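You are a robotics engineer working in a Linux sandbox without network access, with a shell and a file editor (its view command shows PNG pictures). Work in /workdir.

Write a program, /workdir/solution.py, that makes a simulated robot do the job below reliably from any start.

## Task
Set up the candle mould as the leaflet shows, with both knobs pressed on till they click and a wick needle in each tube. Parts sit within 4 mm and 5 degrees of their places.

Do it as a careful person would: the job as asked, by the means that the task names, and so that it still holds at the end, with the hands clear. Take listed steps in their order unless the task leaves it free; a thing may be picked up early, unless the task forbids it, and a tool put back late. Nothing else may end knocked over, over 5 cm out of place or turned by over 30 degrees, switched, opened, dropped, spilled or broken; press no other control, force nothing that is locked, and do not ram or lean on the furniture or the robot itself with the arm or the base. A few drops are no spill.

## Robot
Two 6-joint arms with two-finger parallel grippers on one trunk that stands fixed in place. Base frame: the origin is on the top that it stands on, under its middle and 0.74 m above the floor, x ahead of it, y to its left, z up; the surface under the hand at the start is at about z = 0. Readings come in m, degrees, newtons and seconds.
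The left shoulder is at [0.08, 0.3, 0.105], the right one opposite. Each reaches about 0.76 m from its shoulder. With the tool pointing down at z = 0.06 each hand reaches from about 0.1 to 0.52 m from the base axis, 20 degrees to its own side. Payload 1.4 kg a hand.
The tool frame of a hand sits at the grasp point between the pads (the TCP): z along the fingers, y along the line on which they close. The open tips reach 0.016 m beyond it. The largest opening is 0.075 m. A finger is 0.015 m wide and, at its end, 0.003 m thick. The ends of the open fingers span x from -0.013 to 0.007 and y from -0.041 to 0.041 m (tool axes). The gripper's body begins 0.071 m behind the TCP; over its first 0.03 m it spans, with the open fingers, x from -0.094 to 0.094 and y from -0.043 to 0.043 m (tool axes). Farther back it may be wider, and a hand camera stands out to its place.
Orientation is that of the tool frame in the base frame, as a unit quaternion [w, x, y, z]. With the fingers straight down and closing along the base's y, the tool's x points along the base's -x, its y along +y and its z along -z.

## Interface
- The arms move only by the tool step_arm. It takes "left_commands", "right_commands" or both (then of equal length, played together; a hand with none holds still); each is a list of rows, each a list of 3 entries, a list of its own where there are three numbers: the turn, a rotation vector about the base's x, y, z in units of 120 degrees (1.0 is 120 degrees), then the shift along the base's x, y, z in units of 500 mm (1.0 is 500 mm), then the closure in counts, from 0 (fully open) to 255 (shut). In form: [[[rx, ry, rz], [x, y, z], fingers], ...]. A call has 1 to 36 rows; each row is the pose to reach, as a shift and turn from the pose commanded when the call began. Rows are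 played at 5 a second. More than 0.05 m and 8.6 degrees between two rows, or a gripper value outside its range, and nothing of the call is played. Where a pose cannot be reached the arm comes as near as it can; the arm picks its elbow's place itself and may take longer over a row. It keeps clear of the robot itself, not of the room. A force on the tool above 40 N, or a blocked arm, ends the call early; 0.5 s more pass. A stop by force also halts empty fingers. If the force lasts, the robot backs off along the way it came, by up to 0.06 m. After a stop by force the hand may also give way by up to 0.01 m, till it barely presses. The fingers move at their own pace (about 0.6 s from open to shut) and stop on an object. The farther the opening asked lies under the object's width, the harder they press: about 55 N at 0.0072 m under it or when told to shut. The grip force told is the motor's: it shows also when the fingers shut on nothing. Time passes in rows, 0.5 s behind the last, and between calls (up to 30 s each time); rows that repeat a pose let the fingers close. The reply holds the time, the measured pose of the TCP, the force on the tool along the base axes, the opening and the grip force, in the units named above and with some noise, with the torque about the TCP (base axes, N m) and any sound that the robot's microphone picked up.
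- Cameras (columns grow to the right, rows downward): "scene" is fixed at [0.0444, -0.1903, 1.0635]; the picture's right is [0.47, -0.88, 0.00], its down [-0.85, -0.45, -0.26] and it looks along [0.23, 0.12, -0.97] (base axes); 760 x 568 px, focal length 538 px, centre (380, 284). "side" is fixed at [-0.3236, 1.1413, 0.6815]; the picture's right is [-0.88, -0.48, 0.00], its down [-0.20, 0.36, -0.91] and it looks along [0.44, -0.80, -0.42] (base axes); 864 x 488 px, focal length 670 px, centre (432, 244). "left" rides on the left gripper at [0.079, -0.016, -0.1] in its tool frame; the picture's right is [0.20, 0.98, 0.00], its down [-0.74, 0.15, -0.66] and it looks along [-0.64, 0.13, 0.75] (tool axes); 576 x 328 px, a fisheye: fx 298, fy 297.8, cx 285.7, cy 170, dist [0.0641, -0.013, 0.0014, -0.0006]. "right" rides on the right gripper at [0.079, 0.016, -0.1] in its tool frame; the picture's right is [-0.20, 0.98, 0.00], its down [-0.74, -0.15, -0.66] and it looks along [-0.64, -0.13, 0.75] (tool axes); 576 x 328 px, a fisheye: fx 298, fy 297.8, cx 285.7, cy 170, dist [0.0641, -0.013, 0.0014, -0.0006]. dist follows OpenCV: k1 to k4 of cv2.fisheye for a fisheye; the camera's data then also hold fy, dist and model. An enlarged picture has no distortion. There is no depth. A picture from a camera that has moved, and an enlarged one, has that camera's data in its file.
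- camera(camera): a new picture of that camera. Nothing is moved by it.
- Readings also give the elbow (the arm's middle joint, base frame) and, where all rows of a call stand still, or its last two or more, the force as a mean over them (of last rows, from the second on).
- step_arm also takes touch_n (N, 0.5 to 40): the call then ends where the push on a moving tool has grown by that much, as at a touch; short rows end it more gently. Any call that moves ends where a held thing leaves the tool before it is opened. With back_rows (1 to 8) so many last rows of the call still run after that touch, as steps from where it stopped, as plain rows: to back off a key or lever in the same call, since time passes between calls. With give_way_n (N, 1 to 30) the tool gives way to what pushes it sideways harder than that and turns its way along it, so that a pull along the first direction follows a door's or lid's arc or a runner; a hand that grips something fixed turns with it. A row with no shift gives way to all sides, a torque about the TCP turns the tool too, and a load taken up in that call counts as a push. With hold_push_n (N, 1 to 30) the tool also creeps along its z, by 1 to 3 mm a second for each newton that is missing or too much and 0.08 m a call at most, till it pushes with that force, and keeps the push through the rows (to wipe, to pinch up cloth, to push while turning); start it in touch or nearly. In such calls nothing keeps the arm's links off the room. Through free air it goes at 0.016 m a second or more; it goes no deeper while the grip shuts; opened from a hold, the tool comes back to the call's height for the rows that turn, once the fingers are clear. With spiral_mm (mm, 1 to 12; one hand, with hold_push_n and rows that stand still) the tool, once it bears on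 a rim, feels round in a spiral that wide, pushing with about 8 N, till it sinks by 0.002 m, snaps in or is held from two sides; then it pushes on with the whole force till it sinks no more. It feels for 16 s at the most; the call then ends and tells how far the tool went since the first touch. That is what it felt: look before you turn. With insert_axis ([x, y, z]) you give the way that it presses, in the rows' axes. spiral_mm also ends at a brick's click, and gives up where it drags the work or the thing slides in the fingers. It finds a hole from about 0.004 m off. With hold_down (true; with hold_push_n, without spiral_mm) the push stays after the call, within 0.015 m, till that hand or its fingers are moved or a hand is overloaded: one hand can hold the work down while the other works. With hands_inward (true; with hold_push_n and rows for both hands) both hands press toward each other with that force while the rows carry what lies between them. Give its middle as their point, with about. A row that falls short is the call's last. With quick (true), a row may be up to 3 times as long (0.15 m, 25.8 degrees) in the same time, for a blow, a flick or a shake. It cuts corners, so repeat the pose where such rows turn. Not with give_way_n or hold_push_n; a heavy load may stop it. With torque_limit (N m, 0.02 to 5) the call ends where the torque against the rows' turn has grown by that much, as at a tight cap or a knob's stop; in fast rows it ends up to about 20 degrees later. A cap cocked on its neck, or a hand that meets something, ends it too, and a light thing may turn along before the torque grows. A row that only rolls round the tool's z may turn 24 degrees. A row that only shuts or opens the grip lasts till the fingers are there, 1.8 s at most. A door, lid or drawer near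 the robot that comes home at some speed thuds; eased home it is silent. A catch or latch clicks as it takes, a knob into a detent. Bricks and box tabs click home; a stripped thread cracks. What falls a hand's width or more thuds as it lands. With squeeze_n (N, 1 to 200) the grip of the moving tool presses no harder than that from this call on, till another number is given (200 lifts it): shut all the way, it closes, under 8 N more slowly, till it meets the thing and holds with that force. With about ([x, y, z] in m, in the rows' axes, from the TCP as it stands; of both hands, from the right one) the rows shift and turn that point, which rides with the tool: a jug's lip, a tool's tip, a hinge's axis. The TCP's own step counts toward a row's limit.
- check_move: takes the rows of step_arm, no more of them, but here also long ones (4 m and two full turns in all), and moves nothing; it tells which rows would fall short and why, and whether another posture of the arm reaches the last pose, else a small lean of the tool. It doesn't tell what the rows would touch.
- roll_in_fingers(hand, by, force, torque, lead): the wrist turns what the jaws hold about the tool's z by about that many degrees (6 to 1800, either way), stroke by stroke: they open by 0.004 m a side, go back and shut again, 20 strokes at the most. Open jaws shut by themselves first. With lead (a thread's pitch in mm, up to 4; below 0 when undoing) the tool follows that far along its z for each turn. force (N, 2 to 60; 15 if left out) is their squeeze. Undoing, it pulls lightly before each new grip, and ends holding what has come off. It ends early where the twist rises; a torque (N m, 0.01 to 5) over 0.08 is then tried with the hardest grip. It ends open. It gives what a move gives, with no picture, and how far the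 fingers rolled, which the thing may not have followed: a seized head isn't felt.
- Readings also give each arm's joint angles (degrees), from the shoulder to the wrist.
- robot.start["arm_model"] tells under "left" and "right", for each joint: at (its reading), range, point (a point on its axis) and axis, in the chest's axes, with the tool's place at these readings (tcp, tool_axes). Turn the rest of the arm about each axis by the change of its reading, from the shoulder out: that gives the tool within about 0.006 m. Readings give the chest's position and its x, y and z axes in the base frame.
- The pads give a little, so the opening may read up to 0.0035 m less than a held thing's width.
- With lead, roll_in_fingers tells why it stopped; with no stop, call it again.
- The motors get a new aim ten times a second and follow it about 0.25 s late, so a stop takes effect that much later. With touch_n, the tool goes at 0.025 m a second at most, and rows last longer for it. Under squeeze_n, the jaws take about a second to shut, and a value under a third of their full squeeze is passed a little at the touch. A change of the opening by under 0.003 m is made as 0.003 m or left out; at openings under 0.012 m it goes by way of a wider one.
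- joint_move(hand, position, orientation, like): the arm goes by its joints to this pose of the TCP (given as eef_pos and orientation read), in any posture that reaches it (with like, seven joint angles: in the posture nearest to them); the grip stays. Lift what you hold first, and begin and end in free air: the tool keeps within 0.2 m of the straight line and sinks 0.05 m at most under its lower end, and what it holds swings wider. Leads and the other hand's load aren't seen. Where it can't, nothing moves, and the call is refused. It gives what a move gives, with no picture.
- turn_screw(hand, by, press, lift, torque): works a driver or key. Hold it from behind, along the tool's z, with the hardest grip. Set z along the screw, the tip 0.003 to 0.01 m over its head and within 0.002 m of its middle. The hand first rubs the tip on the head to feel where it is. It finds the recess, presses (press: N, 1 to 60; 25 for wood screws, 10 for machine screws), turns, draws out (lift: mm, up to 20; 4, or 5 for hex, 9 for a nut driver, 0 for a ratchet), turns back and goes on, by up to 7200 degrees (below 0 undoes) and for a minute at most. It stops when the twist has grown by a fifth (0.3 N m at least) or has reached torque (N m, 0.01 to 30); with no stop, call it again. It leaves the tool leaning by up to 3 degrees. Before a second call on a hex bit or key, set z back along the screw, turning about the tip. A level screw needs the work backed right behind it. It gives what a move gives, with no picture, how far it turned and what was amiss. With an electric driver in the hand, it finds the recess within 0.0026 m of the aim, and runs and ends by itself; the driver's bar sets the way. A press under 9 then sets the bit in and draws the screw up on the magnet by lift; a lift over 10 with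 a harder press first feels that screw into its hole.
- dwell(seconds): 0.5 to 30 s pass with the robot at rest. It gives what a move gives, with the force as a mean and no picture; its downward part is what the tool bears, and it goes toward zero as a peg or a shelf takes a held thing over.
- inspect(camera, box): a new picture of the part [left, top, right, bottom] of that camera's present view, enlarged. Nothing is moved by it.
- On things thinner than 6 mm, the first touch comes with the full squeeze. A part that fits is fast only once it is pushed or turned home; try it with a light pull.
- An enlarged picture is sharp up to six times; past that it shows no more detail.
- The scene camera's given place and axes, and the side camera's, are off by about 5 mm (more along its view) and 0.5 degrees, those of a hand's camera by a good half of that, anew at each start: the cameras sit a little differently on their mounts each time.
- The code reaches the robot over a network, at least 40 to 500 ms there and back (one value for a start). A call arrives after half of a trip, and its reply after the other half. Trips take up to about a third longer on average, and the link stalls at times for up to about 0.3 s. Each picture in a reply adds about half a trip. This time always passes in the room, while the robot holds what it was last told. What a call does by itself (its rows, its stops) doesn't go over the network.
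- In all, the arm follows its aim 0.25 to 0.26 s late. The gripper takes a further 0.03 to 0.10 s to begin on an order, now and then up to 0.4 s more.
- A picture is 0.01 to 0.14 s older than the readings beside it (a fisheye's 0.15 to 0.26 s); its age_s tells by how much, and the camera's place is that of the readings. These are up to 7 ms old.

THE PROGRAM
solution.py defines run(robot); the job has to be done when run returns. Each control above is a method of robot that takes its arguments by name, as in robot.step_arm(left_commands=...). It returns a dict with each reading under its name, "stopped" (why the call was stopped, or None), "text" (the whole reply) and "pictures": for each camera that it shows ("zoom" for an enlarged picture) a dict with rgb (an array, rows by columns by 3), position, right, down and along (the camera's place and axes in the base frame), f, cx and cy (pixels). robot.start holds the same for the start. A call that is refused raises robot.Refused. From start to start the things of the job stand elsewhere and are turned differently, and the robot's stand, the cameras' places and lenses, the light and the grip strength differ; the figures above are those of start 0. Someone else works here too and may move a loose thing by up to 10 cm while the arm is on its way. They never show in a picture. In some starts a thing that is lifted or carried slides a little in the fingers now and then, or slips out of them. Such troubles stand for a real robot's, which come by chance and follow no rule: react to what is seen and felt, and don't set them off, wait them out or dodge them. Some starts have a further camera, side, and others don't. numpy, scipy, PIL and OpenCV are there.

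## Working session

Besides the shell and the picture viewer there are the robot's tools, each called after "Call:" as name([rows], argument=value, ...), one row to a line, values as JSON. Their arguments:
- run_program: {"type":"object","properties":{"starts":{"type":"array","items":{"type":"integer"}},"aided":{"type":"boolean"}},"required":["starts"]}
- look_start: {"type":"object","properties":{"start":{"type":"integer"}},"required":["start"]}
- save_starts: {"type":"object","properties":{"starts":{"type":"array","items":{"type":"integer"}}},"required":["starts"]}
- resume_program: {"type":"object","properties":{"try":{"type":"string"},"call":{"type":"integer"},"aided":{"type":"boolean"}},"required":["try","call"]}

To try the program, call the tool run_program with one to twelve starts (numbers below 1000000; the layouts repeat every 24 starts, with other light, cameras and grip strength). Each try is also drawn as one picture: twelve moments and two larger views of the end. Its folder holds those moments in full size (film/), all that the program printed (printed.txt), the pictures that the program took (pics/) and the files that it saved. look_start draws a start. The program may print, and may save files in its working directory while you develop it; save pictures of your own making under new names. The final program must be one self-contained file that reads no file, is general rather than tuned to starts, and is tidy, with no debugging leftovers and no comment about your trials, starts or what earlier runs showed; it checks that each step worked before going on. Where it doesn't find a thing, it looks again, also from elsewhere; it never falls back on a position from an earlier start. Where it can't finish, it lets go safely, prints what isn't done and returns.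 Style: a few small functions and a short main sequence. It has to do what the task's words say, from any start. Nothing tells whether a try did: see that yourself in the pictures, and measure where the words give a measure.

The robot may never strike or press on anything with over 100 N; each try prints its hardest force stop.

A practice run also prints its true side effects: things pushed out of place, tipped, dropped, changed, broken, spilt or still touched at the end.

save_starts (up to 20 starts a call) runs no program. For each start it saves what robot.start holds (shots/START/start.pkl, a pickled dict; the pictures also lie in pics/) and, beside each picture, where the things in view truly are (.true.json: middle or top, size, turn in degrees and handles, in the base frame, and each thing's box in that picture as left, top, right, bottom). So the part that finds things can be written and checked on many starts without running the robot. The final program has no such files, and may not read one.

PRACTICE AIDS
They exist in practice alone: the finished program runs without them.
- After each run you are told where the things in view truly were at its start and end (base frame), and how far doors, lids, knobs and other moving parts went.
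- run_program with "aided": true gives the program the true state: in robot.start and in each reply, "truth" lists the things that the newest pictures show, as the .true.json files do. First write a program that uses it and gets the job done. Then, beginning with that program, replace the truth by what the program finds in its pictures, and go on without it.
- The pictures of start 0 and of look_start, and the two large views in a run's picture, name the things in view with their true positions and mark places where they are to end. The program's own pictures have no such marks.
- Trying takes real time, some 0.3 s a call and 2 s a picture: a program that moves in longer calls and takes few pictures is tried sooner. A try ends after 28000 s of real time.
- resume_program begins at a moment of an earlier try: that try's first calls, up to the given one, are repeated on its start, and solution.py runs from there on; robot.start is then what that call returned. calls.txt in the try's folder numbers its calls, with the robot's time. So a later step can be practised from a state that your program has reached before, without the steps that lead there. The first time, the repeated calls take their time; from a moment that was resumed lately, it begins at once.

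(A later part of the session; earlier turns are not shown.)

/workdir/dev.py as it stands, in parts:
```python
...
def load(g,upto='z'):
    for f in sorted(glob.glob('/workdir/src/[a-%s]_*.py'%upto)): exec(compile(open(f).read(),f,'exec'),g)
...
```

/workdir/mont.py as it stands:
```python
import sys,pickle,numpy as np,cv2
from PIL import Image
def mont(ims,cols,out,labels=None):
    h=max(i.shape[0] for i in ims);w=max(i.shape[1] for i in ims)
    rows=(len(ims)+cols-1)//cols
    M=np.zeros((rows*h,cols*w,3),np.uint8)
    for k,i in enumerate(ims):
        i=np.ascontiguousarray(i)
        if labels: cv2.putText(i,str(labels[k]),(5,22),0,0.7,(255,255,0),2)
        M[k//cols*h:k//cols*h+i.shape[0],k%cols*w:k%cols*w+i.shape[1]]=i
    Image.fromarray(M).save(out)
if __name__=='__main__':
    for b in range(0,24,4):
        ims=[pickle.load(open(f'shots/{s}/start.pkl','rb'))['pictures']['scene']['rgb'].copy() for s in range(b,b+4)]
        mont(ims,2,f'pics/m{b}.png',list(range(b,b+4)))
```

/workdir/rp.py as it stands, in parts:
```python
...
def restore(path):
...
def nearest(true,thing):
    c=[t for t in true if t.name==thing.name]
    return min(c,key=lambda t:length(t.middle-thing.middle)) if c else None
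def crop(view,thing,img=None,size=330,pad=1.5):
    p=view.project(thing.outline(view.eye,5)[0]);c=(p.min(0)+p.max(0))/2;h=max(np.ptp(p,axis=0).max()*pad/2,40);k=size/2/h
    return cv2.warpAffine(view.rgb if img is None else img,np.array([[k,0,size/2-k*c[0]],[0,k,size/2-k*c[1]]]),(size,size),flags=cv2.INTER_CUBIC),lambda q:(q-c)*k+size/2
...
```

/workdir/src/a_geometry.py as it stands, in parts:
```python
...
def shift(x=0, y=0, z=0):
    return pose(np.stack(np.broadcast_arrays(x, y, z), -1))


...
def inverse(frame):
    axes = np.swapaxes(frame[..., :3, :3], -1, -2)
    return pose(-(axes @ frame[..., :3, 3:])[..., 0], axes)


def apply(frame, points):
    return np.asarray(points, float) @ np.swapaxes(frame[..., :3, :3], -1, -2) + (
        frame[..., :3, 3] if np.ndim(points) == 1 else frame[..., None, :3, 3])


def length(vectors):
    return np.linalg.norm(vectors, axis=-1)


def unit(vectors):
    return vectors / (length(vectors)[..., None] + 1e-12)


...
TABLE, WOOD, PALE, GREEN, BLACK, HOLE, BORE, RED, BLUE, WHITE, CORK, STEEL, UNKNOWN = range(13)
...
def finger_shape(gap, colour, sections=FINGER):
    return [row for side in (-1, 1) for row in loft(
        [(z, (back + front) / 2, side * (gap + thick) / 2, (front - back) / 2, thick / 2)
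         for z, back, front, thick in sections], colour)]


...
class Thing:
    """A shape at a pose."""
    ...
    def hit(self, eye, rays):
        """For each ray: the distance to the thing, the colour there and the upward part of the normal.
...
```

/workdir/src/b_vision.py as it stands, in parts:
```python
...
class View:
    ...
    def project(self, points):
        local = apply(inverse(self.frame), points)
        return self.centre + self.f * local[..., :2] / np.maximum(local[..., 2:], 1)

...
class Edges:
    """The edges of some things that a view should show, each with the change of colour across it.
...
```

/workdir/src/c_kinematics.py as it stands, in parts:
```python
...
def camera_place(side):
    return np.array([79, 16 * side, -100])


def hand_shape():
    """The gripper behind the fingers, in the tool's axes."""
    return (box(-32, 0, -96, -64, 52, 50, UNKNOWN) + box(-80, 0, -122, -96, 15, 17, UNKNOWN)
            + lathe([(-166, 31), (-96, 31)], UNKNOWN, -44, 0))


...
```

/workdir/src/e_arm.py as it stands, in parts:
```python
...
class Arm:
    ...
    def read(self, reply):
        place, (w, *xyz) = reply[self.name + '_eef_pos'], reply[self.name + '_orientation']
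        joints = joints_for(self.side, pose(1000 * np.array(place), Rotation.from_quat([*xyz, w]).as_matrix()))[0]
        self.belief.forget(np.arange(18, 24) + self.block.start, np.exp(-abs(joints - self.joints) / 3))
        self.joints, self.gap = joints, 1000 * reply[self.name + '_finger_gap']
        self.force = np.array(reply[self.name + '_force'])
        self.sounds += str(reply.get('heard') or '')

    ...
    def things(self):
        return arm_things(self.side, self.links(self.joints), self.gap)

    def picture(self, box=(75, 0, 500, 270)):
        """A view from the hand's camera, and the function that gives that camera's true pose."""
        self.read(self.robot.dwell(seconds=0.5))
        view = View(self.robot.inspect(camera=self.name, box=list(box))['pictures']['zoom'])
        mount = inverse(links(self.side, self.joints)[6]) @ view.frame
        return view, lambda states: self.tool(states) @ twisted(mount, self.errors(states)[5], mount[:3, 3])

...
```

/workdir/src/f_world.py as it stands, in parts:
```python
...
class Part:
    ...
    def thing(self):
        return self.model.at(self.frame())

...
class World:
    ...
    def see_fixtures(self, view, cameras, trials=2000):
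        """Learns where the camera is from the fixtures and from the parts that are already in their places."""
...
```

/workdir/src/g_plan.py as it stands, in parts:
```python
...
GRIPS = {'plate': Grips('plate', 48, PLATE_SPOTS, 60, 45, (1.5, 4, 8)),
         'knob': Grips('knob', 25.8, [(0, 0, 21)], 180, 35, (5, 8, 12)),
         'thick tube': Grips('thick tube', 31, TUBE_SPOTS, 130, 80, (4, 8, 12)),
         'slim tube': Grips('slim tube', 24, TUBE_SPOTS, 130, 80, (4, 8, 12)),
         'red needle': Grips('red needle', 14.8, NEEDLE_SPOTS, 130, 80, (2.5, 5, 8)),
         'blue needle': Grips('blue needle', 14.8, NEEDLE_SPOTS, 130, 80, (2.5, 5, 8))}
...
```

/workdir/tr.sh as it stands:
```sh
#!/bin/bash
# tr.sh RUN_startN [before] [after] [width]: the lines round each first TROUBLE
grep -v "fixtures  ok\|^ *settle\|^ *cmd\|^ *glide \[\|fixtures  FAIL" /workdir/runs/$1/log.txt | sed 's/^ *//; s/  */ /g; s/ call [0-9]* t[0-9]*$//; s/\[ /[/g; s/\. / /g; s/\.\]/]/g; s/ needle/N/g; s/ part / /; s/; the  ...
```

Call:
run_program(starts=[1047,1023,1095,1119,1024,1048], aided=true)

```text
start 1047: the program ran to its end; ended at 1258 s after 885 calls; force stops 0; side effects: none; picture: runs/042_start1047/film.png
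truly, at the start (base frame, m): rack plate middle [0.152, 0.23, 0.006], turned 93.0 degrees; slim mould tube middle [0.308, 0.342, 0.067], turned -90.0 degrees; blue wick needle middle [0.346, -0.18, 0.062], turned -90.0 degrees; slim mould tube middle [0.308, 0.278, 0.067], turned -90.0 degrees; blue wick needle middle [0.346, -0.244, 0.062], turned -90.0 degrees; thick mould tube middle [0.454, 0.436, 0.016], turned -140.0 degrees; red wick needle middle [0.598, -0.274, 0.011], turned -96.0 degrees; thick mould tube middle [0.31, 0.41, 0.016], turned -102.0 degrees; red wick needle middle [0.228, -0.268, 0.011], turned 24.0 degrees; black knob middle [0.475, -0.281, 0.015], turned -71.0 degrees; black knob middle [0.229, -0.119, 0.015], turned 140.0 degrees; candle mould leaflet middle [0.613, 0.081, 0.133], turned -102.0 degrees
truly, at the end (base frame, m): rack plate middle [0.33, 0.05, 0.081], turned 90.0 degrees; slim mould tube middle [0.33, 0.119, 0.069], turned 161.0 degrees; blue wick needle middle [0.329, 0.118, 0.097], turned -102.0 degrees; slim mould tube middle [0.33, -0.019, 0.069], turned 126.0 degrees; blue wick needle middle [0.33, -0.02, 0.097], turned -99.0 degrees; thick mould tube middle [0.33, 0.026, 0.069], turned -135.0 degrees; red wick needle middle [0.33, 0.025, 0.097], turned 87.0 degrees; thick mould tube middle [0.33, 0.074, 0.069], turned -7.0 degrees; red wick needle middle [0.329, 0.073, 0.097], turned 98.0 degrees; black knob middle [0.33, -0.058, 0.102], turned -85.0 degrees; black knob middle [0.33, 0.158, 0.102], turned 128.0 degrees
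the right hand does not get to its place
the red needle is held up
the red needle is held up
The candle mould is set up.

start 1023: the program ran to its end; ended at 1085 s after 751 calls; force stops 0; side effects: none; picture: runs/042_start1023/film.png
truly, at the start (base frame, m): rack plate middle [0.152, 0.23, 0.006], turned 93.0 degrees; slim mould tube middle [0.308, 0.342, 0.067], turned -90.0 degrees; blue wick needle middle [0.346, -0.18, 0.062], turned -90.0 degrees; slim mould tube middle [0.308, 0.278, 0.067], turned -90.0 degrees; blue wick needle middle [0.346, -0.244, 0.062], turned -90.0 degrees; thick mould tube middle [0.454, 0.436, 0.016], turned -140.0 degrees; red wick needle middle [0.598, -0.274, 0.011], turned -96.0 degrees; thick mould tube middle [0.31, 0.41, 0.016], turned -102.0 degrees; red wick needle middle [0.228, -0.268, 0.011], turned 24.0 degrees; black knob middle [0.475, -0.281, 0.015], turned -71.0 degrees; black knob middle [0.229, -0.119, 0.015], turned 140.0 degrees; candle mould leaflet middle [0.613, 0.081, 0.133], turned -102.0 degrees
truly, at the end (base frame, m): rack plate middle [0.331, 0.051, 0.081], turned 90.0 degrees; slim mould tube middle [0.33, -0.019, 0.069], turned -149.0 degrees; blue wick needle middle [0.33, 0.119, 0.097], turned -55.0 degrees; slim mould tube middle [0.33, 0.118, 0.069], turned -140.0 degrees; blue wick needle middle [0.33, -0.019, 0.097], turned -84.0 degrees; thick mould tube middle [0.33, 0.026, 0.069], turned -145.0 degrees; red wick needle middle [0.329, 0.026, 0.097], turned 70.0 degrees; thick mould tube middle [0.33, 0.074, 0.069], turned 3.0 degrees; red wick needle middle [0.33, 0.074, 0.097], turned 95.0 degrees; black knob middle [0.33, -0.058, 0.102], turned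 -25.0 degrees; black knob middle [0.33, 0.158, 0.102], turned 128.0 degrees
the left arm stopped in row 1 (left hand): the held thing left the tool; the commanded pose is now the measured one
The candle mould is set up.

start 1095: the program ran to its end; ended at 1172 s after 913 calls; force stops 0; side effects: none; picture: runs/042_start1095/film.png
truly, at the start (base frame, m): rack plate middle [0.152, 0.23, 0.006], turned 93.0 degrees; slim mould tube middle [0.308, 0.342, 0.067], turned -90.0 degrees; blue wick needle middle [0.346, -0.18, 0.062], turned -90.0 degrees; slim mould tube middle [0.308, 0.278, 0.067], turned -90.0 degrees; blue wick needle middle [0.346, -0.244, 0.062], turned -90.0 degrees; thick mould tube middle [0.454, 0.436, 0.016], turned -140.0 degrees; red wick needle middle [0.598, -0.274, 0.011], turned -96.0 degrees; thick mould tube middle [0.31, 0.41, 0.016], turned -102.0 degrees; red wick needle middle [0.228, -0.268, 0.011], turned 24.0 degrees; black knob middle [0.475, -0.281, 0.015], turned -71.0 degrees; black knob middle [0.229, -0.119, 0.015], turned 140.0 degrees; candle mould leaflet middle [0.613, 0.081, 0.133], turned -102.0 degrees
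truly, at the end (base frame, m): rack plate middle [0.331, 0.051, 0.081], turned 90.0 degrees; slim mould tube middle [0.33, -0.019, 0.069], turned -160.0 degrees; blue wick needle middle [0.331, 0.119, 0.097], turned -95.0 degrees; slim mould tube middle [0.33, 0.119, 0.069], turned -91.0 degrees; blue wick needle middle [0.33, -0.019, 0.097], turned -99.0 degrees; thick mould tube middle [0.33, 0.026, 0.069], turned -143.0 degrees; red wick needle middle [0.33, 0.027, 0.097], turned 37.0 degrees; thick mould tube middle [0.33, 0.074, 0.069], turned -2.0 degrees; red wick needle middle [0.33, 0.074, 0.097], turned 95.0 degrees; black knob middle [0.33, -0.058, 0.102], turned -31.0 degrees; black knob middle [0.33, 0.158, 0.102], turned -132.0 degrees
the left arm stopped in row 1 (left hand): the held thing left the tool; the commanded pose is now the measured one
the red needle is held up
the red needle is held up
the red needle is held up
The candle mould is set up.

start 1119: the program ran to its end; ended at 1008 s after 743 calls; force stops 0; side effects: none; picture: runs/042_start1119/film.png
truly, at the start (base frame, m): rack plate middle [0.152, 0.23, 0.006], turned 93.0 degrees; slim mould tube middle [0.308, 0.342, 0.067], turned -90.0 degrees; blue wick needle middle [0.346, -0.18, 0.062], turned -90.0 degrees; slim mould tube middle [0.308, 0.278, 0.067], turned -90.0 degrees; blue wick needle middle [0.346, -0.244, 0.062], turned -90.0 degrees; thick mould tube middle [0.454, 0.436, 0.016], turned -140.0 degrees; red wick needle middle [0.598, -0.274, 0.011], turned -96.0 degrees; thick mould tube middle [0.31, 0.41, 0.016], turned -102.0 degrees; red wick needle middle [0.228, -0.268, 0.011], turned 24.0 degrees; black knob middle [0.475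, -0.281, 0.015], turned -71.0 degrees; black knob middle [0.229, -0.119, 0.015], turned 140.0 degrees; candle mould leaflet middle [0.613, 0.081, 0.133], turned -102.0 degrees
truly, at the end (base frame, m): rack plate middle [0.331, 0.051, 0.081], turned 90.0 degrees; slim mould tube middle [0.33, 0.119, 0.069], turned -150.0 degrees; blue wick needle middle [0.33, 0.12, 0.097], turned -6.0 degrees; slim mould tube middle [0.33, -0.019, 0.069], turned -122.0 degrees; blue wick needle middle [0.33, -0.019, 0.097], turned -71.0 degrees; thick mould tube middle [0.33, 0.026, 0.069], turned -142.0 degrees; red wick needle middle [0.33, 0.026, 0.097], turned 70.0 degrees; thick mould tube middle [0.33, 0.074, 0.069], turned -4.0 degrees; red wick needle middle [0.33, 0.075, 0.097], turned 95.0 degrees; black knob middle [0.33, -0.058, 0.102], turned 36.0 degrees; black knob middle [0.33, 0.158, 0.102], turned 142.0 degrees
the red needle is not seen where it was put
The candle mould is set up.

start 1024: the program ran to its end; ended at 1404 s after 865 calls; force stops 0; side effects: none; picture: runs/042_start1024/film.png
truly, at the start (base frame, m): rack plate middle [0.174, -0.031, 0.006], turned 103.0 degrees; slim mould tube middle [0.308, 0.392, 0.067], turned -90.0 degrees; blue wick needle middle [0.346, -0.13, 0.062], turned -90.0 degrees; slim mould tube middle [0.308, 0.328, 0.067], turned -90.0 degrees; blue wick needle middle [0.346, -0.194, 0.062], turned -90.0 degrees; thick mould tube middle [0.215, 0.304, 0.016], turned 118.0 degrees; red wick needle middle [0.374, 0.19, 0.02], turned 31.0 degrees; thick mould tube middle [0.462, 0.341, 0.015], turned -147.0 degrees; red wick needle middle [0.386, 0.041, 0.019], turned 71.0 degrees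; black knob middle [0.271, -0.197, 0.015], turned -63.0 degrees; black knob middle [0.529, -0.065, 0.015], turned 51.0 degrees; candle mould leaflet middle [0.614, 0.194, 0.133], turned -83.0 degrees
truly, at the end (base frame, m): rack plate middle [0.331, 0.101, 0.081], turned 90.0 degrees; slim mould tube middle [0.33, 0.031, 0.069], turned 119.0 degrees; blue wick needle middle [0.329, 0.169, 0.097], turned -105.0 degrees; slim mould tube middle [0.33, 0.169, 0.069], turned -147.0 degrees; blue wick needle middle [0.33, 0.031, 0.097], turned -77.0 degrees; thick mould tube middle [0.33, 0.076, 0.069], turned -85.0 degrees; red wick needle middle [0.33, 0.076, 0.097], turned 82.0 degrees; thick mould tube middle [0.33, 0.124, 0.069], turned -45.0 degrees; red wick needle middle [0.33, 0.124, 0.097], turned 132.0 degrees; black knob middle [0.33, 0.208, 0.102], turned -89.0 degrees; black knob middle [0.33, -0.008, 0.102], turned 65.0 degrees
the left arm stopped in row 7 (left hand): the held thing left the tool; the commanded pose is now the measured one
the red needle does not come free
the red needle is not where it was
The candle mould is set up.

start 1048: the program ran to its end; ended at 1143 s after 854 calls; force stops 0; side effects: none; picture: runs/042_start1048/film.png
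truly, at the start (base frame, m): rack plate middle [0.174, -0.031, 0.006], turned 103.0 degrees; slim mould tube middle [0.308, 0.392, 0.067], turned -90.0 degrees; blue wick needle middle [0.346, -0.13, 0.062], turned -90.0 degrees; slim mould tube middle [0.308, 0.328, 0.067], turned -90.0 degrees; blue wick needle middle [0.346, -0.194, 0.062], turned -90.0 degrees; thick mould tube middle [0.215, 0.304, 0.016], turned 118.0 degrees; red wick needle middle [0.374, 0.19, 0.02], turned 31.0 degrees; thick mould tube middle [0.462, 0.341, 0.015], turned -147.0 degrees; red wick needle middle [0.386, 0.041, 0.019], turned 71.0 degrees; black knob middle [0.271, -0.197, 0.015], turned -63.0 degrees; black knob middle [0.529, -0.065, 0.015], turned 51.0 degrees; candle mould leaflet middle [0.614, 0.194, 0.133], turned -83.0 degrees
truly, at the end (base frame, m): rack plate middle [0.331, 0.1, 0.081], turned 90.0 degrees; slim mould tube middle [0.33, 0.169, 0.069], turned 142.0 degrees; blue wick needle middle [0.33, 0.169, 0.097], turned -47.0 degrees; slim mould tube middle [0.33, 0.031, 0.069], turned 116.0 degrees; blue wick needle middle [0.33, 0.03, 0.097], turned -103.0 degrees; thick mould tube middle [0.33, 0.076, 0.069], turned 89.0 degrees; red wick needle middle [0.329, 0.076, 0.097], turned 82.0 degrees; thick mould tube middle [0.33, 0.124, 0.069], turned -60.0 degrees; red wick needle middle [0.33, 0.124, 0.097], turned 112.0 degrees; black knob middle [0.33, 0.208, 0.102], turned -24.0 degrees; black knob middle [0.33, -0.008, 0.102], turned 38.0 degrees
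the red needle does not come free
The candle mould is set up.
```

```bash
cd /workdir && ./tr.sh 042_start1047 22 3 200 | tail -120
```

```text
glide held [0 0 -15.9] off [0.5 -1.2 8.3] [-0.3 -0.2 -0.4] F [0.9 1.6 0.8] gap 14.5 lead 1.9 call 528
= True z 149.3
> release redN[1 23 98] to[0 24 97]
v64 redN ok q0.87 len312 moved [-0.2 -0.4 -0.1] [-0 0.3 0 ] err [-0.2 0.6 -0.1] true [0 23 97] yaw 98.0 tilt 0
> move_home to[0 -24 97]
> carry redN[268 -325 11] move(right cost 4.8 lean -60 at [-8.5 0 108.2])to[0 -24 97]
> take redN[268 -325 11] move(right cost 4.8 lean -60 at [-8.5 0 108.2])to[0 -24 97]
v65 redN ok q0.71 len393 moved [-0.2 0.7 -0.2] [0 0.4 -0.1] err [-1.6 -0.2 -0.4] true [269 -324 11] yaw -96.0 tilt 80
v66 redN ok q0.66 len373 moved [0.2 0.1 -0.1] [0 -0.1 0 ] err [-1.3 -0.2 -0.5] true [269 -324 11] yaw -96.0 tilt 80
> put redN[268 -326 67] to[0 -24 97]
v67 redN ok q0.78 len123 moved [0 1 -0.3] [0.1 -0 0.4] err [-1.4 -0.5 -1 ] true [269 -324 68] yaw -95.0 tilt 81
> lower redN[-0 -24 195]
v68 redN FAIL q0.43 len137 moved [0 0 0] [0 0 0] err [2.1 0.9 1.6] true [-2 -24 194] yaw 66.0 tilt 2
v68 redN ok q0.70 len135 moved [-0.2 -0.1 -0 ] [-0 0.1 -0 ] err [12.8 -1.9 -0.7] true [-2 -24 194] yaw 66.0 tilt 2
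> line_up redN[11 -26 193] 0 2
v69 redN ok q0.74 len145 moved [0.7 -0 0.3] [0 -0.2 0 ] err [12.1 -1.4 -4.3] true [-11 -22 192] yaw 68.0 tilt 22
> line_up redN[1 -23 188] 76 1
** new place rack plate [331 50 81] tilt 0 nearest old 2
v70 redN ok q0.48 len130 moved [-1.2 0.3 0.5] [0 0.3 0 ] err [15.6 -3.4 -7.5] true [-18 -19 120] yaw 68.0 tilt 29
v71 redN ok q0.52 len135 moved [-1.4 0.4 0.4] [0.1 0.4 0 ] err [17.3 -3.3 -8.8] true [-19 -19 119] yaw 68.0 tilt 32
v72 redN FAIL q0.44 len127 moved [0 0 0] [0 0 0] err [19.2 -3.2 -9.1] true [-19 -20 119] yaw 69.0 tilt 32
v72 redN ok q0.73 len105 moved [-0.1 0.1 0.1] [0.2 0.1 -0.1] err [5.2 0.5 2.8] true [-19 -20 119] yaw 69.0 tilt 32
TROUBLE the right hand does not get to its place
> put redN[-13 -22 195] to[0 -24 97]
v73 redN ok q0.47 len134 moved [0.3 0.5 0.3] [0.7 0.2 -0 ] err [4.8 0.5 5 ] true [-17 -22 190] yaw 68.0 tilt 10
> lower redN[-2 -21 192]
v74 redN ok q0.51 len130 moved [0.8 -0.2 0.1] [-0 -0.1 -0 ] err [5.2 0.2 5.1] true [-7 -22 187] yaw 70.0 tilt 9
> line_up redN[-2 -22 192] 0 2
v75 redN ok q0.50 len131 moved [0.9 -0.3 0.1] [-0 -0.2 -0 ] err [5.2 -0.4 4.6] true [-6 -23 182] yaw 70.0 tilt 8
> line_up redN[-1 -23 187] 76 1
glide held [0.9 -0.7 -75.6] off [-2.6 0.9 36.4] [0.5 -0.7 0.2] F [-1.6 -1.6 -2.2] gap 14.3 lead 1.1 call 628
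TROUBLE the redN is held up
> put redN[-1 -24 189] to[0 -24 97]
v76 redN ok q0.49 len131 moved [0.6 -0.2 0.1] [0 -0.1 -0 ] err [4.9 -0.3 4.8] true [-7 -22 185] yaw 70.0 tilt 8
> lower redN[-3 -23 196]
v77 redN ok q0.58 len129 moved [0.7 -0.4 0 ] [0 -0.2 -0 ] err [4.4 -0.8 5.3] true [-7 -23 191] yaw 64.0 tilt 8
> line_up redN[-3 -24 196] 0 2
v78 redN ok q0.49 len133 moved [0.8 0.2 0.1] [0.3 -0.1 -0 ] err [5.1 -0.4 5.1] true [-6 -23 184] yaw 64.0 tilt 8
> line_up redN[-1 -23 189] 76 1
glide held [1.1 -0.3 -78.1] off [-3.4 0.8 35.4] [0.4 -0.8 0.3] F [-1.6 -2.5 0 ] gap 14.3 lead 0.8 call 651
TROUBLE the redN is held up
> spot_aside redN[-3 -23 194]
> put redN[-3 -23 194] to[73 -413 11]
v79 redN ok q0.64 len135 moved [0.7 0.1 0.1] [0.3 -0.2 0 ] err [5 -0.9 5.6] true [-8 -22 189] yaw 64.0 tilt 8
```

```bash
cd /workdir && ./tr.sh 042_start1095 18 3 200 | tail -90
```

```text
> lower thick tube[-0 -20 163]
v40 thick tube ok q0.96 len279 moved [0.8 0.5 0.9] [-0.1 -0.9 -0 ] err [-1.8 -0.1 -0.2] true [1 -20 164] yaw -145.0 tilt 2
> line_up thick tube[-1 -20 164] 0 2
v41 thick tube ok q0.92 len282 moved [0.4 0.5 1.1] [-0.2 -0.4 0 ] err [-0.8 -0.2 0.4] true [-1 -25 152] yaw -146.0 tilt 0
v42 thick tube ok q0.94 len277 moved [0.5 0.3 0.9] [-0.2 -0.5 0 ] err [-1.3 -0.5 0.4] true [1 -24 151] yaw -146.0 tilt 0
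> line_up thick tube[-0 -24 151] 24 1
v43 thick tube ok q0.92 len224 moved [0.8 0.1 0.9] [-0.1 -0.7 0 ] err [-1.6 -0.2 0.2] true [2 -24 128] yaw -145.0 tilt 0
> slide_down left 113.2 4
glide held [0 0 -53.3] off [0.2 -0 7.2] [-0.2 -0.5 0.2] F [-0.6 0.3 -2 ] gap 30.3 lead 2.7 call 349
= True z 113.4
> release thick tube[1 -24 69] to[-0 -24 69]
v44 thick tube ok q0.95 len216 moved [1.2 0.2 0.1] [0.1 0.2 -0 ] err [0.2 0.2 0.2] true [1 -24 69] yaw -145.0 tilt 0
> move_home to[-0 69 69]
> carry slim tube[-22 228 67] move(left cost 0.4 lean 20 at [3.2 0 112.1])to[-0 69 69]
> take slim tube[-22 228 67] move(left cost 0.4 lean 20 at [3.2 0 112.1])to[-0 69 69]
v45 slim tube ok q0.96 len320 moved [0.8 0.5 0.8] [0.4 -0.3 0 ] err [0.1 0.3 0.9] true [-21 228 67] yaw -90.0 tilt 0
v46 slim tube ok q0.99 len315 moved [-0.1 -0 0.1] [0 -0.1 0 ] err [0 0.2 1 ] true [-21 228 67] yaw -90.0 tilt 0
!! call 374 step_arm stopped in row 1 (left hand): the held thing left the tool
TROUBLE the left arm stopped in row 1 (left hand): the held thing left the tool
> let_go left
> let_go right
> look_round
--
> release redN[3 22 98] to[0 24 97]
v73 redN ok q0.90 len311 moved [-0.1 -0.5 -0.1] [-0.1 0.6 -0 ] err [-1.1 -0.5 -0.1] true [1 24 97] yaw 95.0 tilt 0
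> move_home to[-0 -24 97]
> carry redN[267 -324 11] move(right cost 4.2 lean -60 at [-8.5 0 108.2])to[-0 -24 97]
> take redN[267 -324 11] move(right cost 4.2 lean -60 at [-8.5 0 108.2])to[-0 -24 97]
v74 redN ok q0.81 len394 moved [-1.3 0.3 0.3] [-0 -0 -0] err [-2.9 0.3 0.3] true [269 -324 11] yaw -96.0 tilt 80
v75 redN ok q0.74 len365 moved [-0.6 0.1 0.4] [-0 0.2 -0.2] err [-3.5 0.4 0.7] true [269 -324 11] yaw -96.0 tilt 80
> put redN[265 -324 66] to[-0 -24 97]
v76 redN ok q0.62 len119 moved [0 -0.3 0.1] [-0.1 -0.2 -0.2] err [-3.3 -0.6 0.5] true [268 -324 66] yaw -97.0 tilt 81
v76 redN ok q0.79 len147 moved [0 0 -0.2] [0 0.2 0 ] err [2.8 -1.1 -9.3] true [268 -324 66] yaw -97.0 tilt 81
> lower redN[4 -25 195]
v77 redN ok q0.74 len133 moved [0.9 -1.3 0.1] [-0.2 -0.3 -0 ] err [-2.2 6.5 -5.3] true [7 -33 200] yaw -174.0 tilt 12
> line_up redN[5 -26 195] 0 2
v78 redN ok q0.74 len130 moved [0.9 -1.5 -0 ] [-0.4 -0.3 -0 ] err [-2.7 6 -6.1] true [4 -31 193] yaw -174.0 tilt 11
v79 redN ok q0.72 len132 moved [1.1 -1.5 -0.1] [-0.3 -0.4 -0 ] err [-2.5 6.3 -5.5] true [3 -31 192] yaw -174.0 tilt 10
> line_up redN[1 -25 187] 76 1
** new place rack plate [330 51 81] tilt 0 nearest old 2
glide held [-0.5 0.3 -75.6] off [-2.4 1 18.2] [1.8 0.8 0.7] F [-2.3 -0.4 -1 ] gap 14.3 lead 1.0 call 629
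TROUBLE the redN is held up
> put redN[-4 -21 192] to[-0 -24 97]
v80 redN ok q0.60 len114 moved [1.4 -3.3 -0.2] [-0.9 -0.4 -0 ] err [-6 15.8 -9 ] true [2 -39 201] yaw -172.0 tilt 23
v80 redN ok q0.74 len121 moved [0 -0.2 0.2] [-0.5 0 -0 ] err [-3 7.3 -2.8] true [2 -39 201] yaw -172.0 tilt 23
> lower redN[2 -26 189]
v81 redN ok q0.46 len143 moved [0.1 0.2 0.5] [0.3 0.6 0 ] err [7.5 -1.4 -0.7] true [-5 -25 190] yaw 69.0 tilt 10
> line_up redN[3 -26 189] 0 2
v82 redN ok q0.48 len144 moved [-0.2 0.1 0.5] [0.2 0.7 0 ] err [6.8 -1 -0.9] true [-7 -24 187] yaw 69.0 tilt 10
> line_up redN[-0 -25 186] 76 1
glide held [-0.6 1.3 -75.3] off [-3.4 0.1 28.3] [-0.6 -1.6 0.2] F [0.8 -2.9 -0.5] gap 14.3 lead 1.5 call 658
TROUBLE the redN is held up
> put redN[-1 -25 193] to[-0 -24 97]
v83 redN ok q0.49 len148 moved [0.6 -0.2 0.7] [-0.1 0.2 -0 ] err [9.1 -1.3 -0.1] true [-10 -23 193] yaw 69.0 tilt 8
v83 redN ok q0.61 len145 moved [-0.2 0 0 ] [0.2 0.3 0 ] err [6.1 -1.1 5.6] true [-10 -23 193] yaw 69.0 tilt 8
> lower redN[1 -23 197]
v84 redN FAIL q0.36 len151 moved [0 0 0] [0 0 0] err [6.7 -1.6 5 ] true [-6 -21 192] yaw 64.0 tilt 10
> line_up redN[1 -23 197] 0 2
v85 redN ok q0.49 len143 moved [-0.1 0.3 0 ] [0.4 0.2 -0 ] err [6.7 -2 5.1] true [-7 -21 180] yaw 63.0 tilt 11
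> line_up redN[-0 -23 185] 76 1
glide held [-0 -0.6 -74.1] off [-2.6 1.2 34.1] [0.2 -0.5 0.3] F [-1.9 -2.1 -0.6] gap 14.3 lead 1.0 call 683
TROUBLE the redN is held up
> spot_aside redN[-2 -23 193]
> put redN[-2 -23 193] to[-158 127 11]
v86 redN FAIL q0.25 len157 moved [0 0 0] [0 0 0] err [6.9 -2.3 4.8] true [-9 -21 188] yaw 64.0 tilt 11
```

```bash
cd /workdir && cat > t_eo.py <<'E'
import sys
from rp import *
from mont import mont
ims=[];labs=[]
for run,ns in (('042_start1047',(67,68,69,73)),('042_start1095',(76,77,80,81))):
    for n in ns:
        name,w,args,true=restore('/workdir/runs/%s/d%03d.pkl'%(run,n))
        part=args[0];arm=part.hand
        view,cams=arm.picture(); w.see_fixtures(view,cams); view.frame=cams(w.belief.mean)
        t=nearest(true,part.thing())
        im,m=crop(view,part.thing(),size=400,pad=2.2)
        ims.append(im.copy());labs.append('%s %d'%(run[-4:],n))
        for th,c in ((part.thing(),(255,255,0)),(t,(0,255,0))):
            e=Edges(view,[th],w.things(part),1.5)
            for p in m(view.project(e.points)): cv2.circle(im,tuple(np.round(p*16).astype(int).tolist()),14,c,-1,cv2.LINE_AA,4)
        ims.append(im);labs.append('')
mont(ims,4,'pics/v.png',labs)
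E
python t_eo.py; cat dev.py | head -60
```

```text
import glob,pickle,sys,time,json
import numpy as np,cv2
from PIL import Image
from mont import mont
np.set_printoptions(precision=2,suppress=True,linewidth=200)
def load(g,upto='z'):
    for f in sorted(glob.glob('/workdir/src/[a-%s]_*.py'%upto)): exec(compile(open(f).read(),f,'exec'),g)
def draw(view,edges=None,found=None,scale=1,img=None):
    im=cv2.resize(view.rgb,None,fx=scale,fy=scale,interpolation=cv2.INTER_CUBIC) if img is None else img
    if edges is not None:
        for k,p in enumerate(view.project(edges.points)):
            c=(0,255,0) if found is None or found[k] else (255,0,255)
            cv2.circle(im,tuple(np.round(((p+0.5)*scale-0.5)*16).astype(int).tolist()),14,c,-1,cv2.LINE_AA,4)
    return im
KIND={'rack plate':'plate','black knob':'knob','thick mould tube':'thick tube','slim mould tube':'slim tube','red wick needle':'red needle','blue wick needle':'blue needle'}
def true_things(g,T):
    out=[]
    for t in T:
        if t['name'] not in KIND: continue
        n=KIND[t['name']];c=np.array(t['centre'])*1000
        F=g['turn'](2,t['yaw']+90) if n=='plate' else g['turn'](2,t['yaw'])@g['turn'](0,t['tilt'])
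        out.append(g['Thing'](n,g['shift'](*c)@F@g['shift'](0,0,-t['size'][2]*500)))
    return out
def true_fix(g,T):
    sl=np.mean([t['centre'] for t in T if t['name'].startswith('slim')],0)*1000;R=g['shift'](sl[0]+21,sl[1]-260,0);Th=g['Thing'];sh=g['shift']
    return [Th(n,R) for n in g['FIXTURES']]
def survey_data(s):
    return pickle.load(open(glob.glob('/workdir/runs/00[89]_start%d/exp4.pkl'%s)[0],'rb'))
def stitched(P):
    T=P['tiles'];return dict(T[0],rgb=np.vstack([np.hstack([T[0]['rgb'],T[1]['rgb']]),np.hstack([T[2]['rgb'],T[3]['rgb']])]))
def true_world(g,s):
    from truth import truth
    T=truth(s);W=true_fix(g,T)+true_things(g,T)
    for t in T:
        if 'leaflet' in t['name']: W.append(g['Thing']('leaflet',g['shift'](t['centre'][0]*1000,t['centre'][1]*1000)@g['turn'](2,t['yaw']+90)))
    return W
```

View /workdir/pics/v.png

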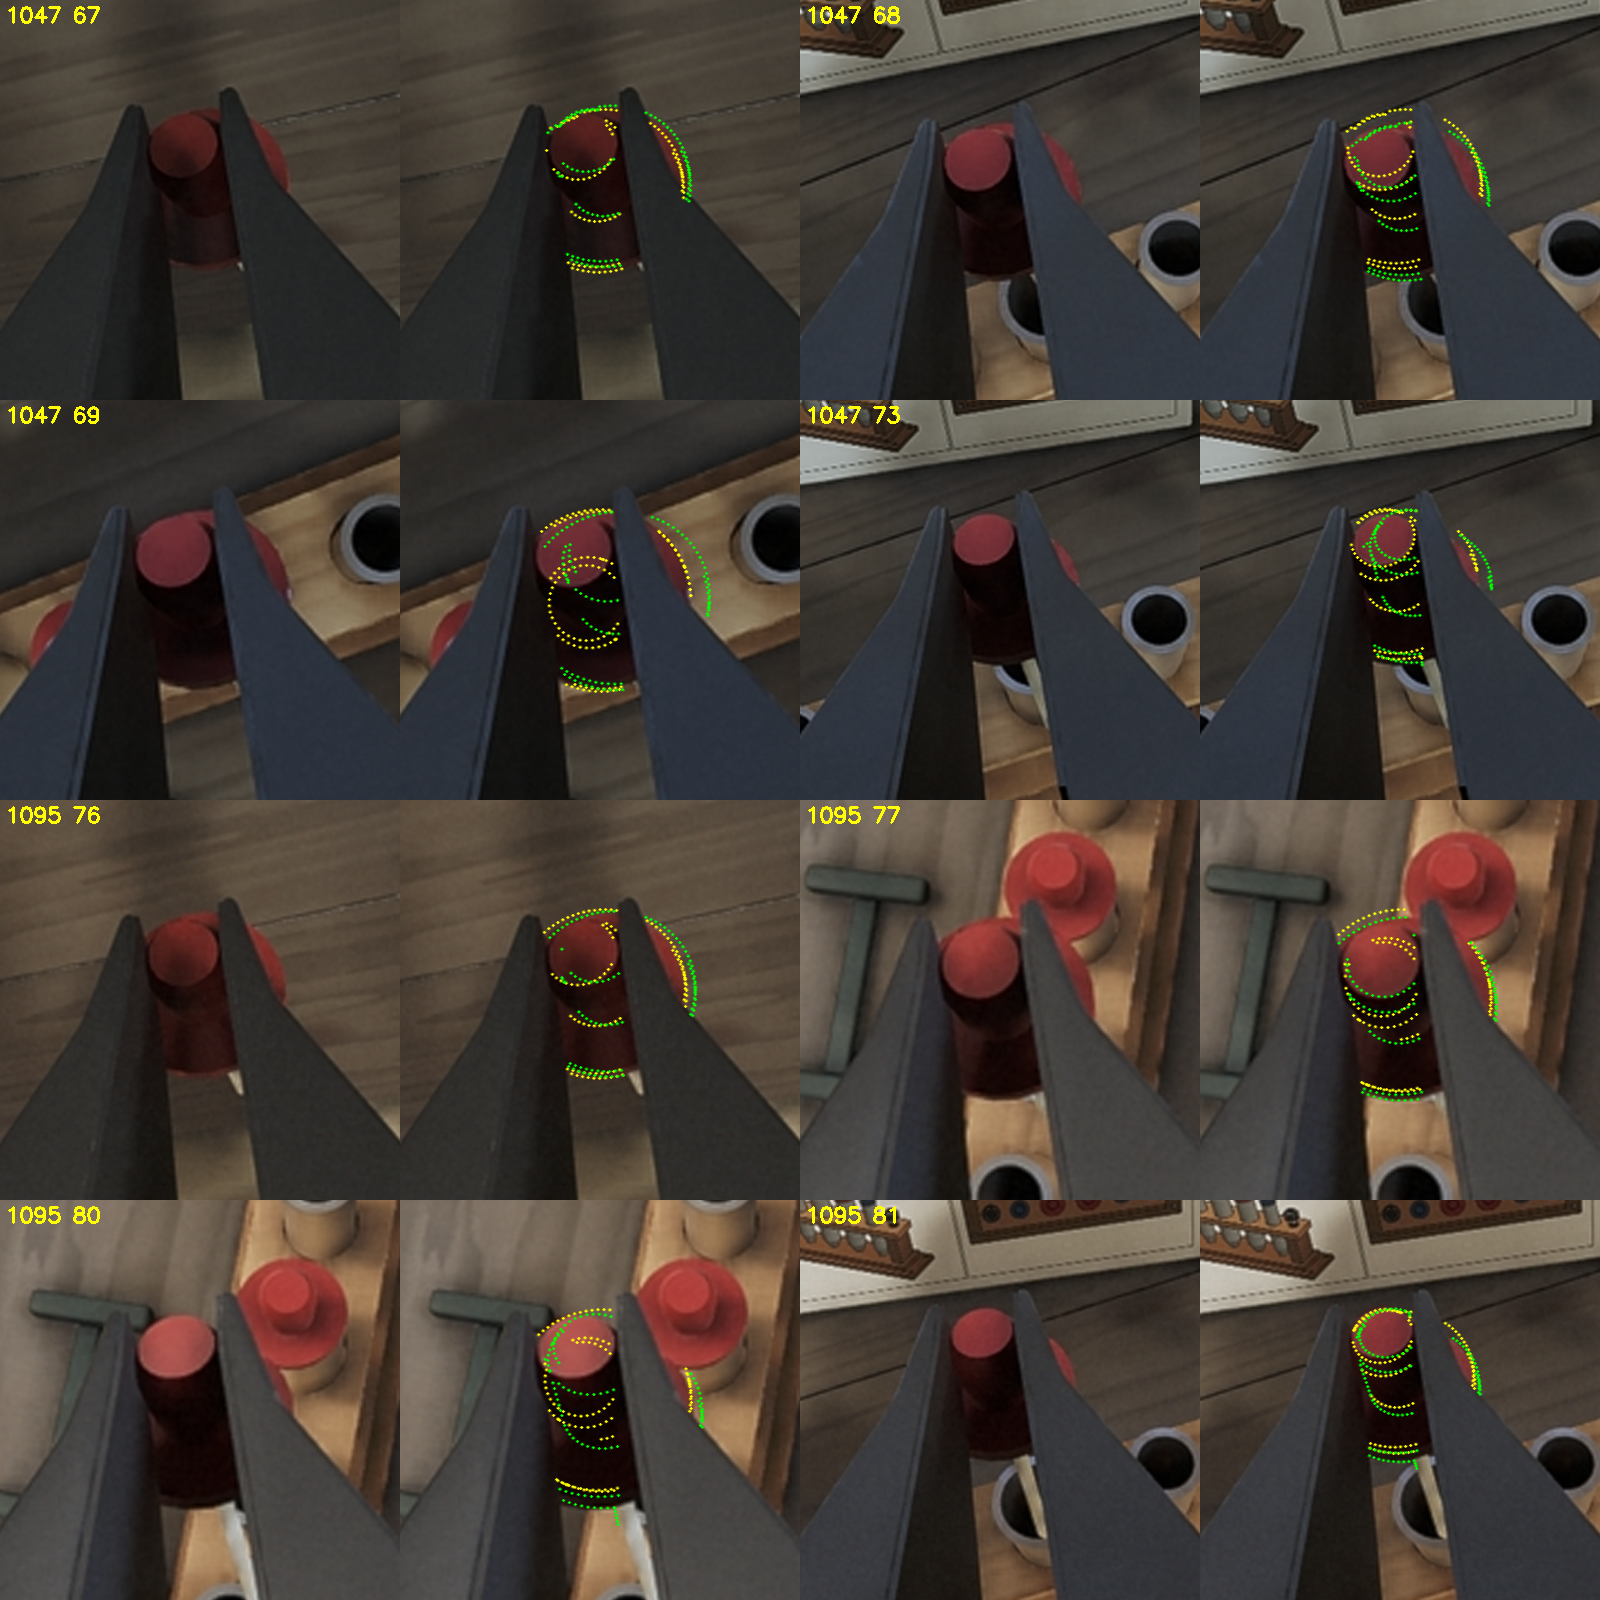

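```bash
cd /workdir && cat > t_shaft.py <<'E'
from dev import *
load(globals())
g=GRIPS['red needle']
for tool,c in zip(g.tools,g.costs):
    lean=np.degrees(np.arctan2(-tool[:2,2].sum(),-tool[2,2]))
    fr=inverse(tool);th=Thing('red needle',fr)
    hand=Thing('h',np.eye(4),hand_shape()+finger_shape(14.5,UNKNOWN))
    up=shift(z=2000)
    pts=apply(fr,np.outer(np.arange(2,76,4),Z)+0)
    eye=camera_place(1).astype(float)
    rays=unit(pts-eye);d=length(pts-eye)
    near=np.minimum(th.hit(eye,rays)[0],hand.hit(eye,rays)[0])
    vis=near>d-8
    ang=np.degrees(np.arccos(unit(pts[0]-eye)@unit(pts[-1]-eye)))
    print('lean %4.0f at %s cost %.1f visible %s arc %.0f'%(lean,tool[:3,3].round(0),c,''.join('#' if v else '.' for v in vis),ang)) if abs(apply(fr,[0,0,101])[2]-11)<0.5 or (tool[2,3]<80 and abs(lean)%30<1 and c<9.3) else None
E
python t_shaft.py
```

```text
lean  -70 at [-10.   0. 107.] cost 2.1 visible ............#...... arc 9
lean  -60 at [ -9.   0. 108.] cost 3.2 visible ................... arc 6
lean  -50 at [ -7.   0. 110.] cost 4.7 visible ................... arc 4
lean  -40 at [ -6.   0. 111.] cost 5.7 visible ................... arc 2
lean  -30 at [ -4.   0. 112.] cost 5.5 visible ................... arc 2
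lean  -20 at [ -2.   0. 112.] cost 4.0 visible ................... arc 4
lean  -10 at [  0.   0. 112.] cost 2.3 visible #########.......... arc 7
lean    0 at [  2.   0. 112.] cost 1.2 visible #############...... arc 9
lean   10 at [  4.   0. 111.] cost 0.7 visible ###############.... arc 12
lean   20 at [  6.   0. 111.] cost 0.7 visible #################.. arc 15
lean   30 at [  7.   0. 110.] cost 0.7 visible #################.. arc 18
lean   40 at [  9.   0. 108.] cost 0.9 visible ##################. arc 20
lean   50 at [ 10.   0. 107.] cost 1.0 visible ##################. arc 23
lean   60 at [ 11.   0. 105.] cost 1.2 visible ################### arc 26
lean   70 at [ 11.   0. 103.] cost 1.4 visible ################### arc 29
lean   80 at [ 11.   0. 101.] cost 1.6 visible ################### arc 32
lean   90 at [11.  0. 99.] cost 1.9 visible ################### arc 35
lean  -90 at [-14.   0.  64.] cost 7.8 visible ...##############.. arc 20
lean  -90 at [-11.   0.  64.] cost 7.2 visible ...##############.. arc 20
lean  -90 at [-8.  0. 64.] cost 7.0 visible ...##############.. arc 20
lean   90 at [14.  0. 60.] cost 7.8 visible ################### arc 29
lean   90 at [11.  0. 60.] cost 7.2 visible ################### arc 29
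lean  -90 at [-14.   0.  52.] cost 8.0 visible ##################. arc 22
lean  -90 at [-11.   0.  52.] cost 7.4 visible ##################. arc 22
lean  -90 at [-8.  0. 52.] cost 7.2 visible ##################. arc 22
lean   90 at [14.  0. 48.] cost 8.0 visible ################### arc 26
lean   90 at [11.  0. 48.] cost 7.4 visible ################### arc 27
lean   90 at [ 8.  0. 48.] cost 7.2 visible ################### arc 27
```

```bash
cd /workdir && cat > t_leans.py <<'E'
import glob,re,collections,numpy as np
R=collections.defaultdict(list)
for f in sorted(glob.glob('runs/0[2-9]*/log.txt')):
    run=f.split('/')[1]
    if int(run[:3])<28: continue
    L=open(f).read().split('\n')
    idx=[i for i,l in enumerate(L) if l.startswith('> carry')]+[len(L)]
    for a,b in zip(idx,idx[1:]):
        m=re.search(r'carry (red|blue) needle.*lean (-?\d+) at \[(.*?)\]\)to\[(.*?)\]',L[a])
        if not m: continue
        to=[float(x) for x in m[4].split()];z=float(m[3].split()[2])
        seg=L[a:b]
        if not any('> put' in l for l in seg): continue
        k=next(i for i,l in enumerate(seg) if '> put' in l)
        rel=next((i for i,l in enumerate(seg) if '> release' in l or '> let_go' in l),len(seg))
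        errs=[np.linalg.norm([float(x) for x in re.search(r'err \[(.*?)\]',l)[1].split()]) for l in seg[k:rel] if 'err [' in l]
        tr=[l.split('TROUBLE')[1].strip()[:40] for l in seg[k:] if 'TROUBLE' in l]
        R[(int(m[2]),z<80,abs(to[2]-97)<2)].append((max(errs) if errs else np.nan,tr,run))
for k in sorted(R):
    e=np.array([x[0] for x in R[k]])
    print(k,len(e),'median %.1f max %.1f'%(np.nanmedian(e),np.nanmax(e)),[(x[2],round(x[0]),x[1][:1]) for x in R[k] if x[0]>5 or (x[1] and 'not seen' not in x[1][0])][:6])
E
python t_leans.py 2>/dev/null | cut -c1-420
```

```text
(no output)
```

```bash
cd /workdir && python t_leans.py 2>&1 | cut -c1-420 | tail; ls runs/*/log.txt | wc -l; ls -d runs/03* | tr '\n' ' '; grep "carry red" runs/042_start1047/log.txt | head -3
```

```text
77
runs/030_start82 runs/030_start83 runs/030_start84 runs/030_start85 runs/030_start86 runs/030_start87 runs/030_start88 runs/030_start89 runs/031_start58 runs/032_start58 runs/033_start89 runs/034_start100 runs/034_start102 runs/034_start109 runs/034_start113 runs/035_start100 runs/035_start102 runs/035_start109 runs/035_start113 runs/036_start100 runs/036_start102 runs/036_start109 runs/036_start113 runs/037_start109 runs/038_start1008 runs/038_start1009 runs/038_start1010 runs/038_start1011 runs/038_start1012 runs/038_start1013 runs/038_start1014 runs/038_start1015 runs/039_start1016 runs/039_start1017 runs/039_start1018 runs/039_start1019 runs/039_start1020 runs/039_start1021 runs/039_start1022 runs/039_start1023 
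```

```bash
cd /workdir && grep -n "carry" runs/042_start1047/log.txt | head -20 | cut -c1-220; cat > t_leans.py <<'E'
import glob,re,collections,numpy as np
R=collections.defaultdict(list)
for f in sorted(glob.glob('runs/0[2-9]*/log.txt')):
    run=f.split('/')[1]
    if int(run[:3])<26: continue
    L=[re.sub(' +',' ',l.strip()) for l in open(f)]
    idx=[i for i,l in enumerate(L) if l.startswith('> carry')]+[len(L)]
    for a,b in zip(idx,idx[1:]):
        m=re.search(r'carry (red|blue) needle.*lean (-?\d+) at \[(.*?)\]\)to\[(.*?)\]',L[a])
        if not m: continue
        to=[float(x) for x in m[4].split()];z=float(m[3].split()[2])
        seg=L[a:b]
        if not any('> put' in l for l in seg): continue
        k=next(i for i,l in enumerate(seg) if '> put' in l)
        rel=next((i for i,l in enumerate(seg) if '> release' in l or '> let_go' in l),len(seg))
        errs=[np.linalg.norm([float(x) for x in re.search(r'err \[(.*?)\]',l)[1].split()]) for l in seg[k:rel] if 'err [' in l]
        tr=[l.split('TROUBLE')[1].strip()[:40] for l in seg[k:] if 'TROUBLE' in l]
        R[(int(m[2]),z<80,abs(to[2]-97)<2)].append((max(errs) if errs else 0,tr,run))
for k in sorted(R):
    e=np.array([x[0] for x in R[k]])
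    print(k,len(e),'median %.1f max %.1f'%(np.nanmedian(e),np.nanmax(e)),[(x[2],round(x[0]),x[1][:1]) for x in R[k] if x[0]>5 or (x[1] and 'not seen' not in x[1][0])][:6])
E
python t_leans.py | cut -c1-420
```

```text
35:> carry  plate[-177.  181.    6.] move(right cost 3.1 lean 20 at [-0.  51.8 19.9])to[ 0.  0. 81.] call 37 t239
70:> carry  knob[-100. -169.   15.] move(left cost 0.5 lean 10 at [ 3.4  0.  28.5])to[  0. 108. 102.] call 92 t291
105:> carry  knob[ 146. -332.   15.] move(right cost 0.7 lean 20 at [ 4.6  0.  27.8])to[   0. -108.  102.] call 150 t336
140:> carry  thick tube[-20. 360.  15.] move(left cost 0.8 lean 50 at [  7.4   0.  112.6])to[ 0. 24. 69.] call 206 t381
182:> carry  thick tube[125. 385.  15.] move(left cost 3.0 lean 70 at [ 12.    0.  111.2])to[  0. -24.  69.] call 277 t433
227:> carry  slim tube[-21. 292.  67.] move(left cost 0.4 lean 20 at [  3.2   0.  112.1])to[ 0. 69. 69.] call 347 t501
266:> carry  slim tube[-20. 228.  67.] move(left cost 0.4 lean 30 at [  3.7   0.  111.5])to[  0. -69.  69.] call 410 t561
308:> carry  red needle[-102. -317.   11.] move(right cost 1.4 lean 60 at [ 10.5   0.  104.8])to[ 0. 24. 97.] call 475 t610
348:> carry  red needle[ 268. -325.   11.] move(right cost 4.8 lean -60 at [ -8.5   0.  108.2])to[  0. -24.  97.] call 536 t650
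440:> carry  red needle[  78. -409.   11.] move(right cost 1.1 lean 40 at [  8.6   0.  108.1])to[  0. -24.  97.] call 683 t798
481:> carry  blue needle[  16. -230.   61.] move(left cost 1.5 lean 50 at [  9.7   0.  106.5])to[ 0. 69. 97.] call 750 t847
523:> carry  blue needle[  15. -294.   62.] move(right cost 1.0 lean 30 at [  7.2   0.  109.5])to[  0. -69.  97.] call 817 t893
(-110, True, False) 1 median 3.0 max 3.0 []
(-90, True, False) 2 median 2.7 max 2.9 []
(-80, True, False) 3 median 2.0 max 2.5 []
(-70, False, False) 1 median 0.9 max 0.9 []
(-70, False, True) 2 median 1.5 max 1.5 []
(-60, False, True) 10 median 3.1 max 21.5 [('042_start1047', 21, ['the right hand does not get to its place']), ('042_start1095', 19, ['the red needle is held up']), ('042_start1119', 6, ['the red needle is not seen where it was '])]
(30, False, True) 49 median 1.3 max 4.4 []
(40, False, True) 24 median 1.5 max 2.7 []
(50, False, True) 15 median 1.9 max 2.7 [('027_start58', 3, ['the left arm stopped in row 13 (left han']), ('030_start82', 2, ['no red needle is found'])]
(60, False, True) 8 median 2.7 max 4.8 []
(70, False, True) 9 median 3.0 max 4.9 [('026_start59', 5, ['the red needle did not go down']), ('027_start58', 2, ['no red needle is found'])]
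(80, False, True) 17 median 2.7 max 17.1 [('027_start58', 2, ['the right arm stopped in row 13 (right h']), ('028_start81', 17, [])]
(90, False, False) 2 median 1.3 max 1.3 []
(90, False, True) 18 median 2.4 max 3.9 []
(120, True, False) 1 median 2.1 max 2.1 []
```

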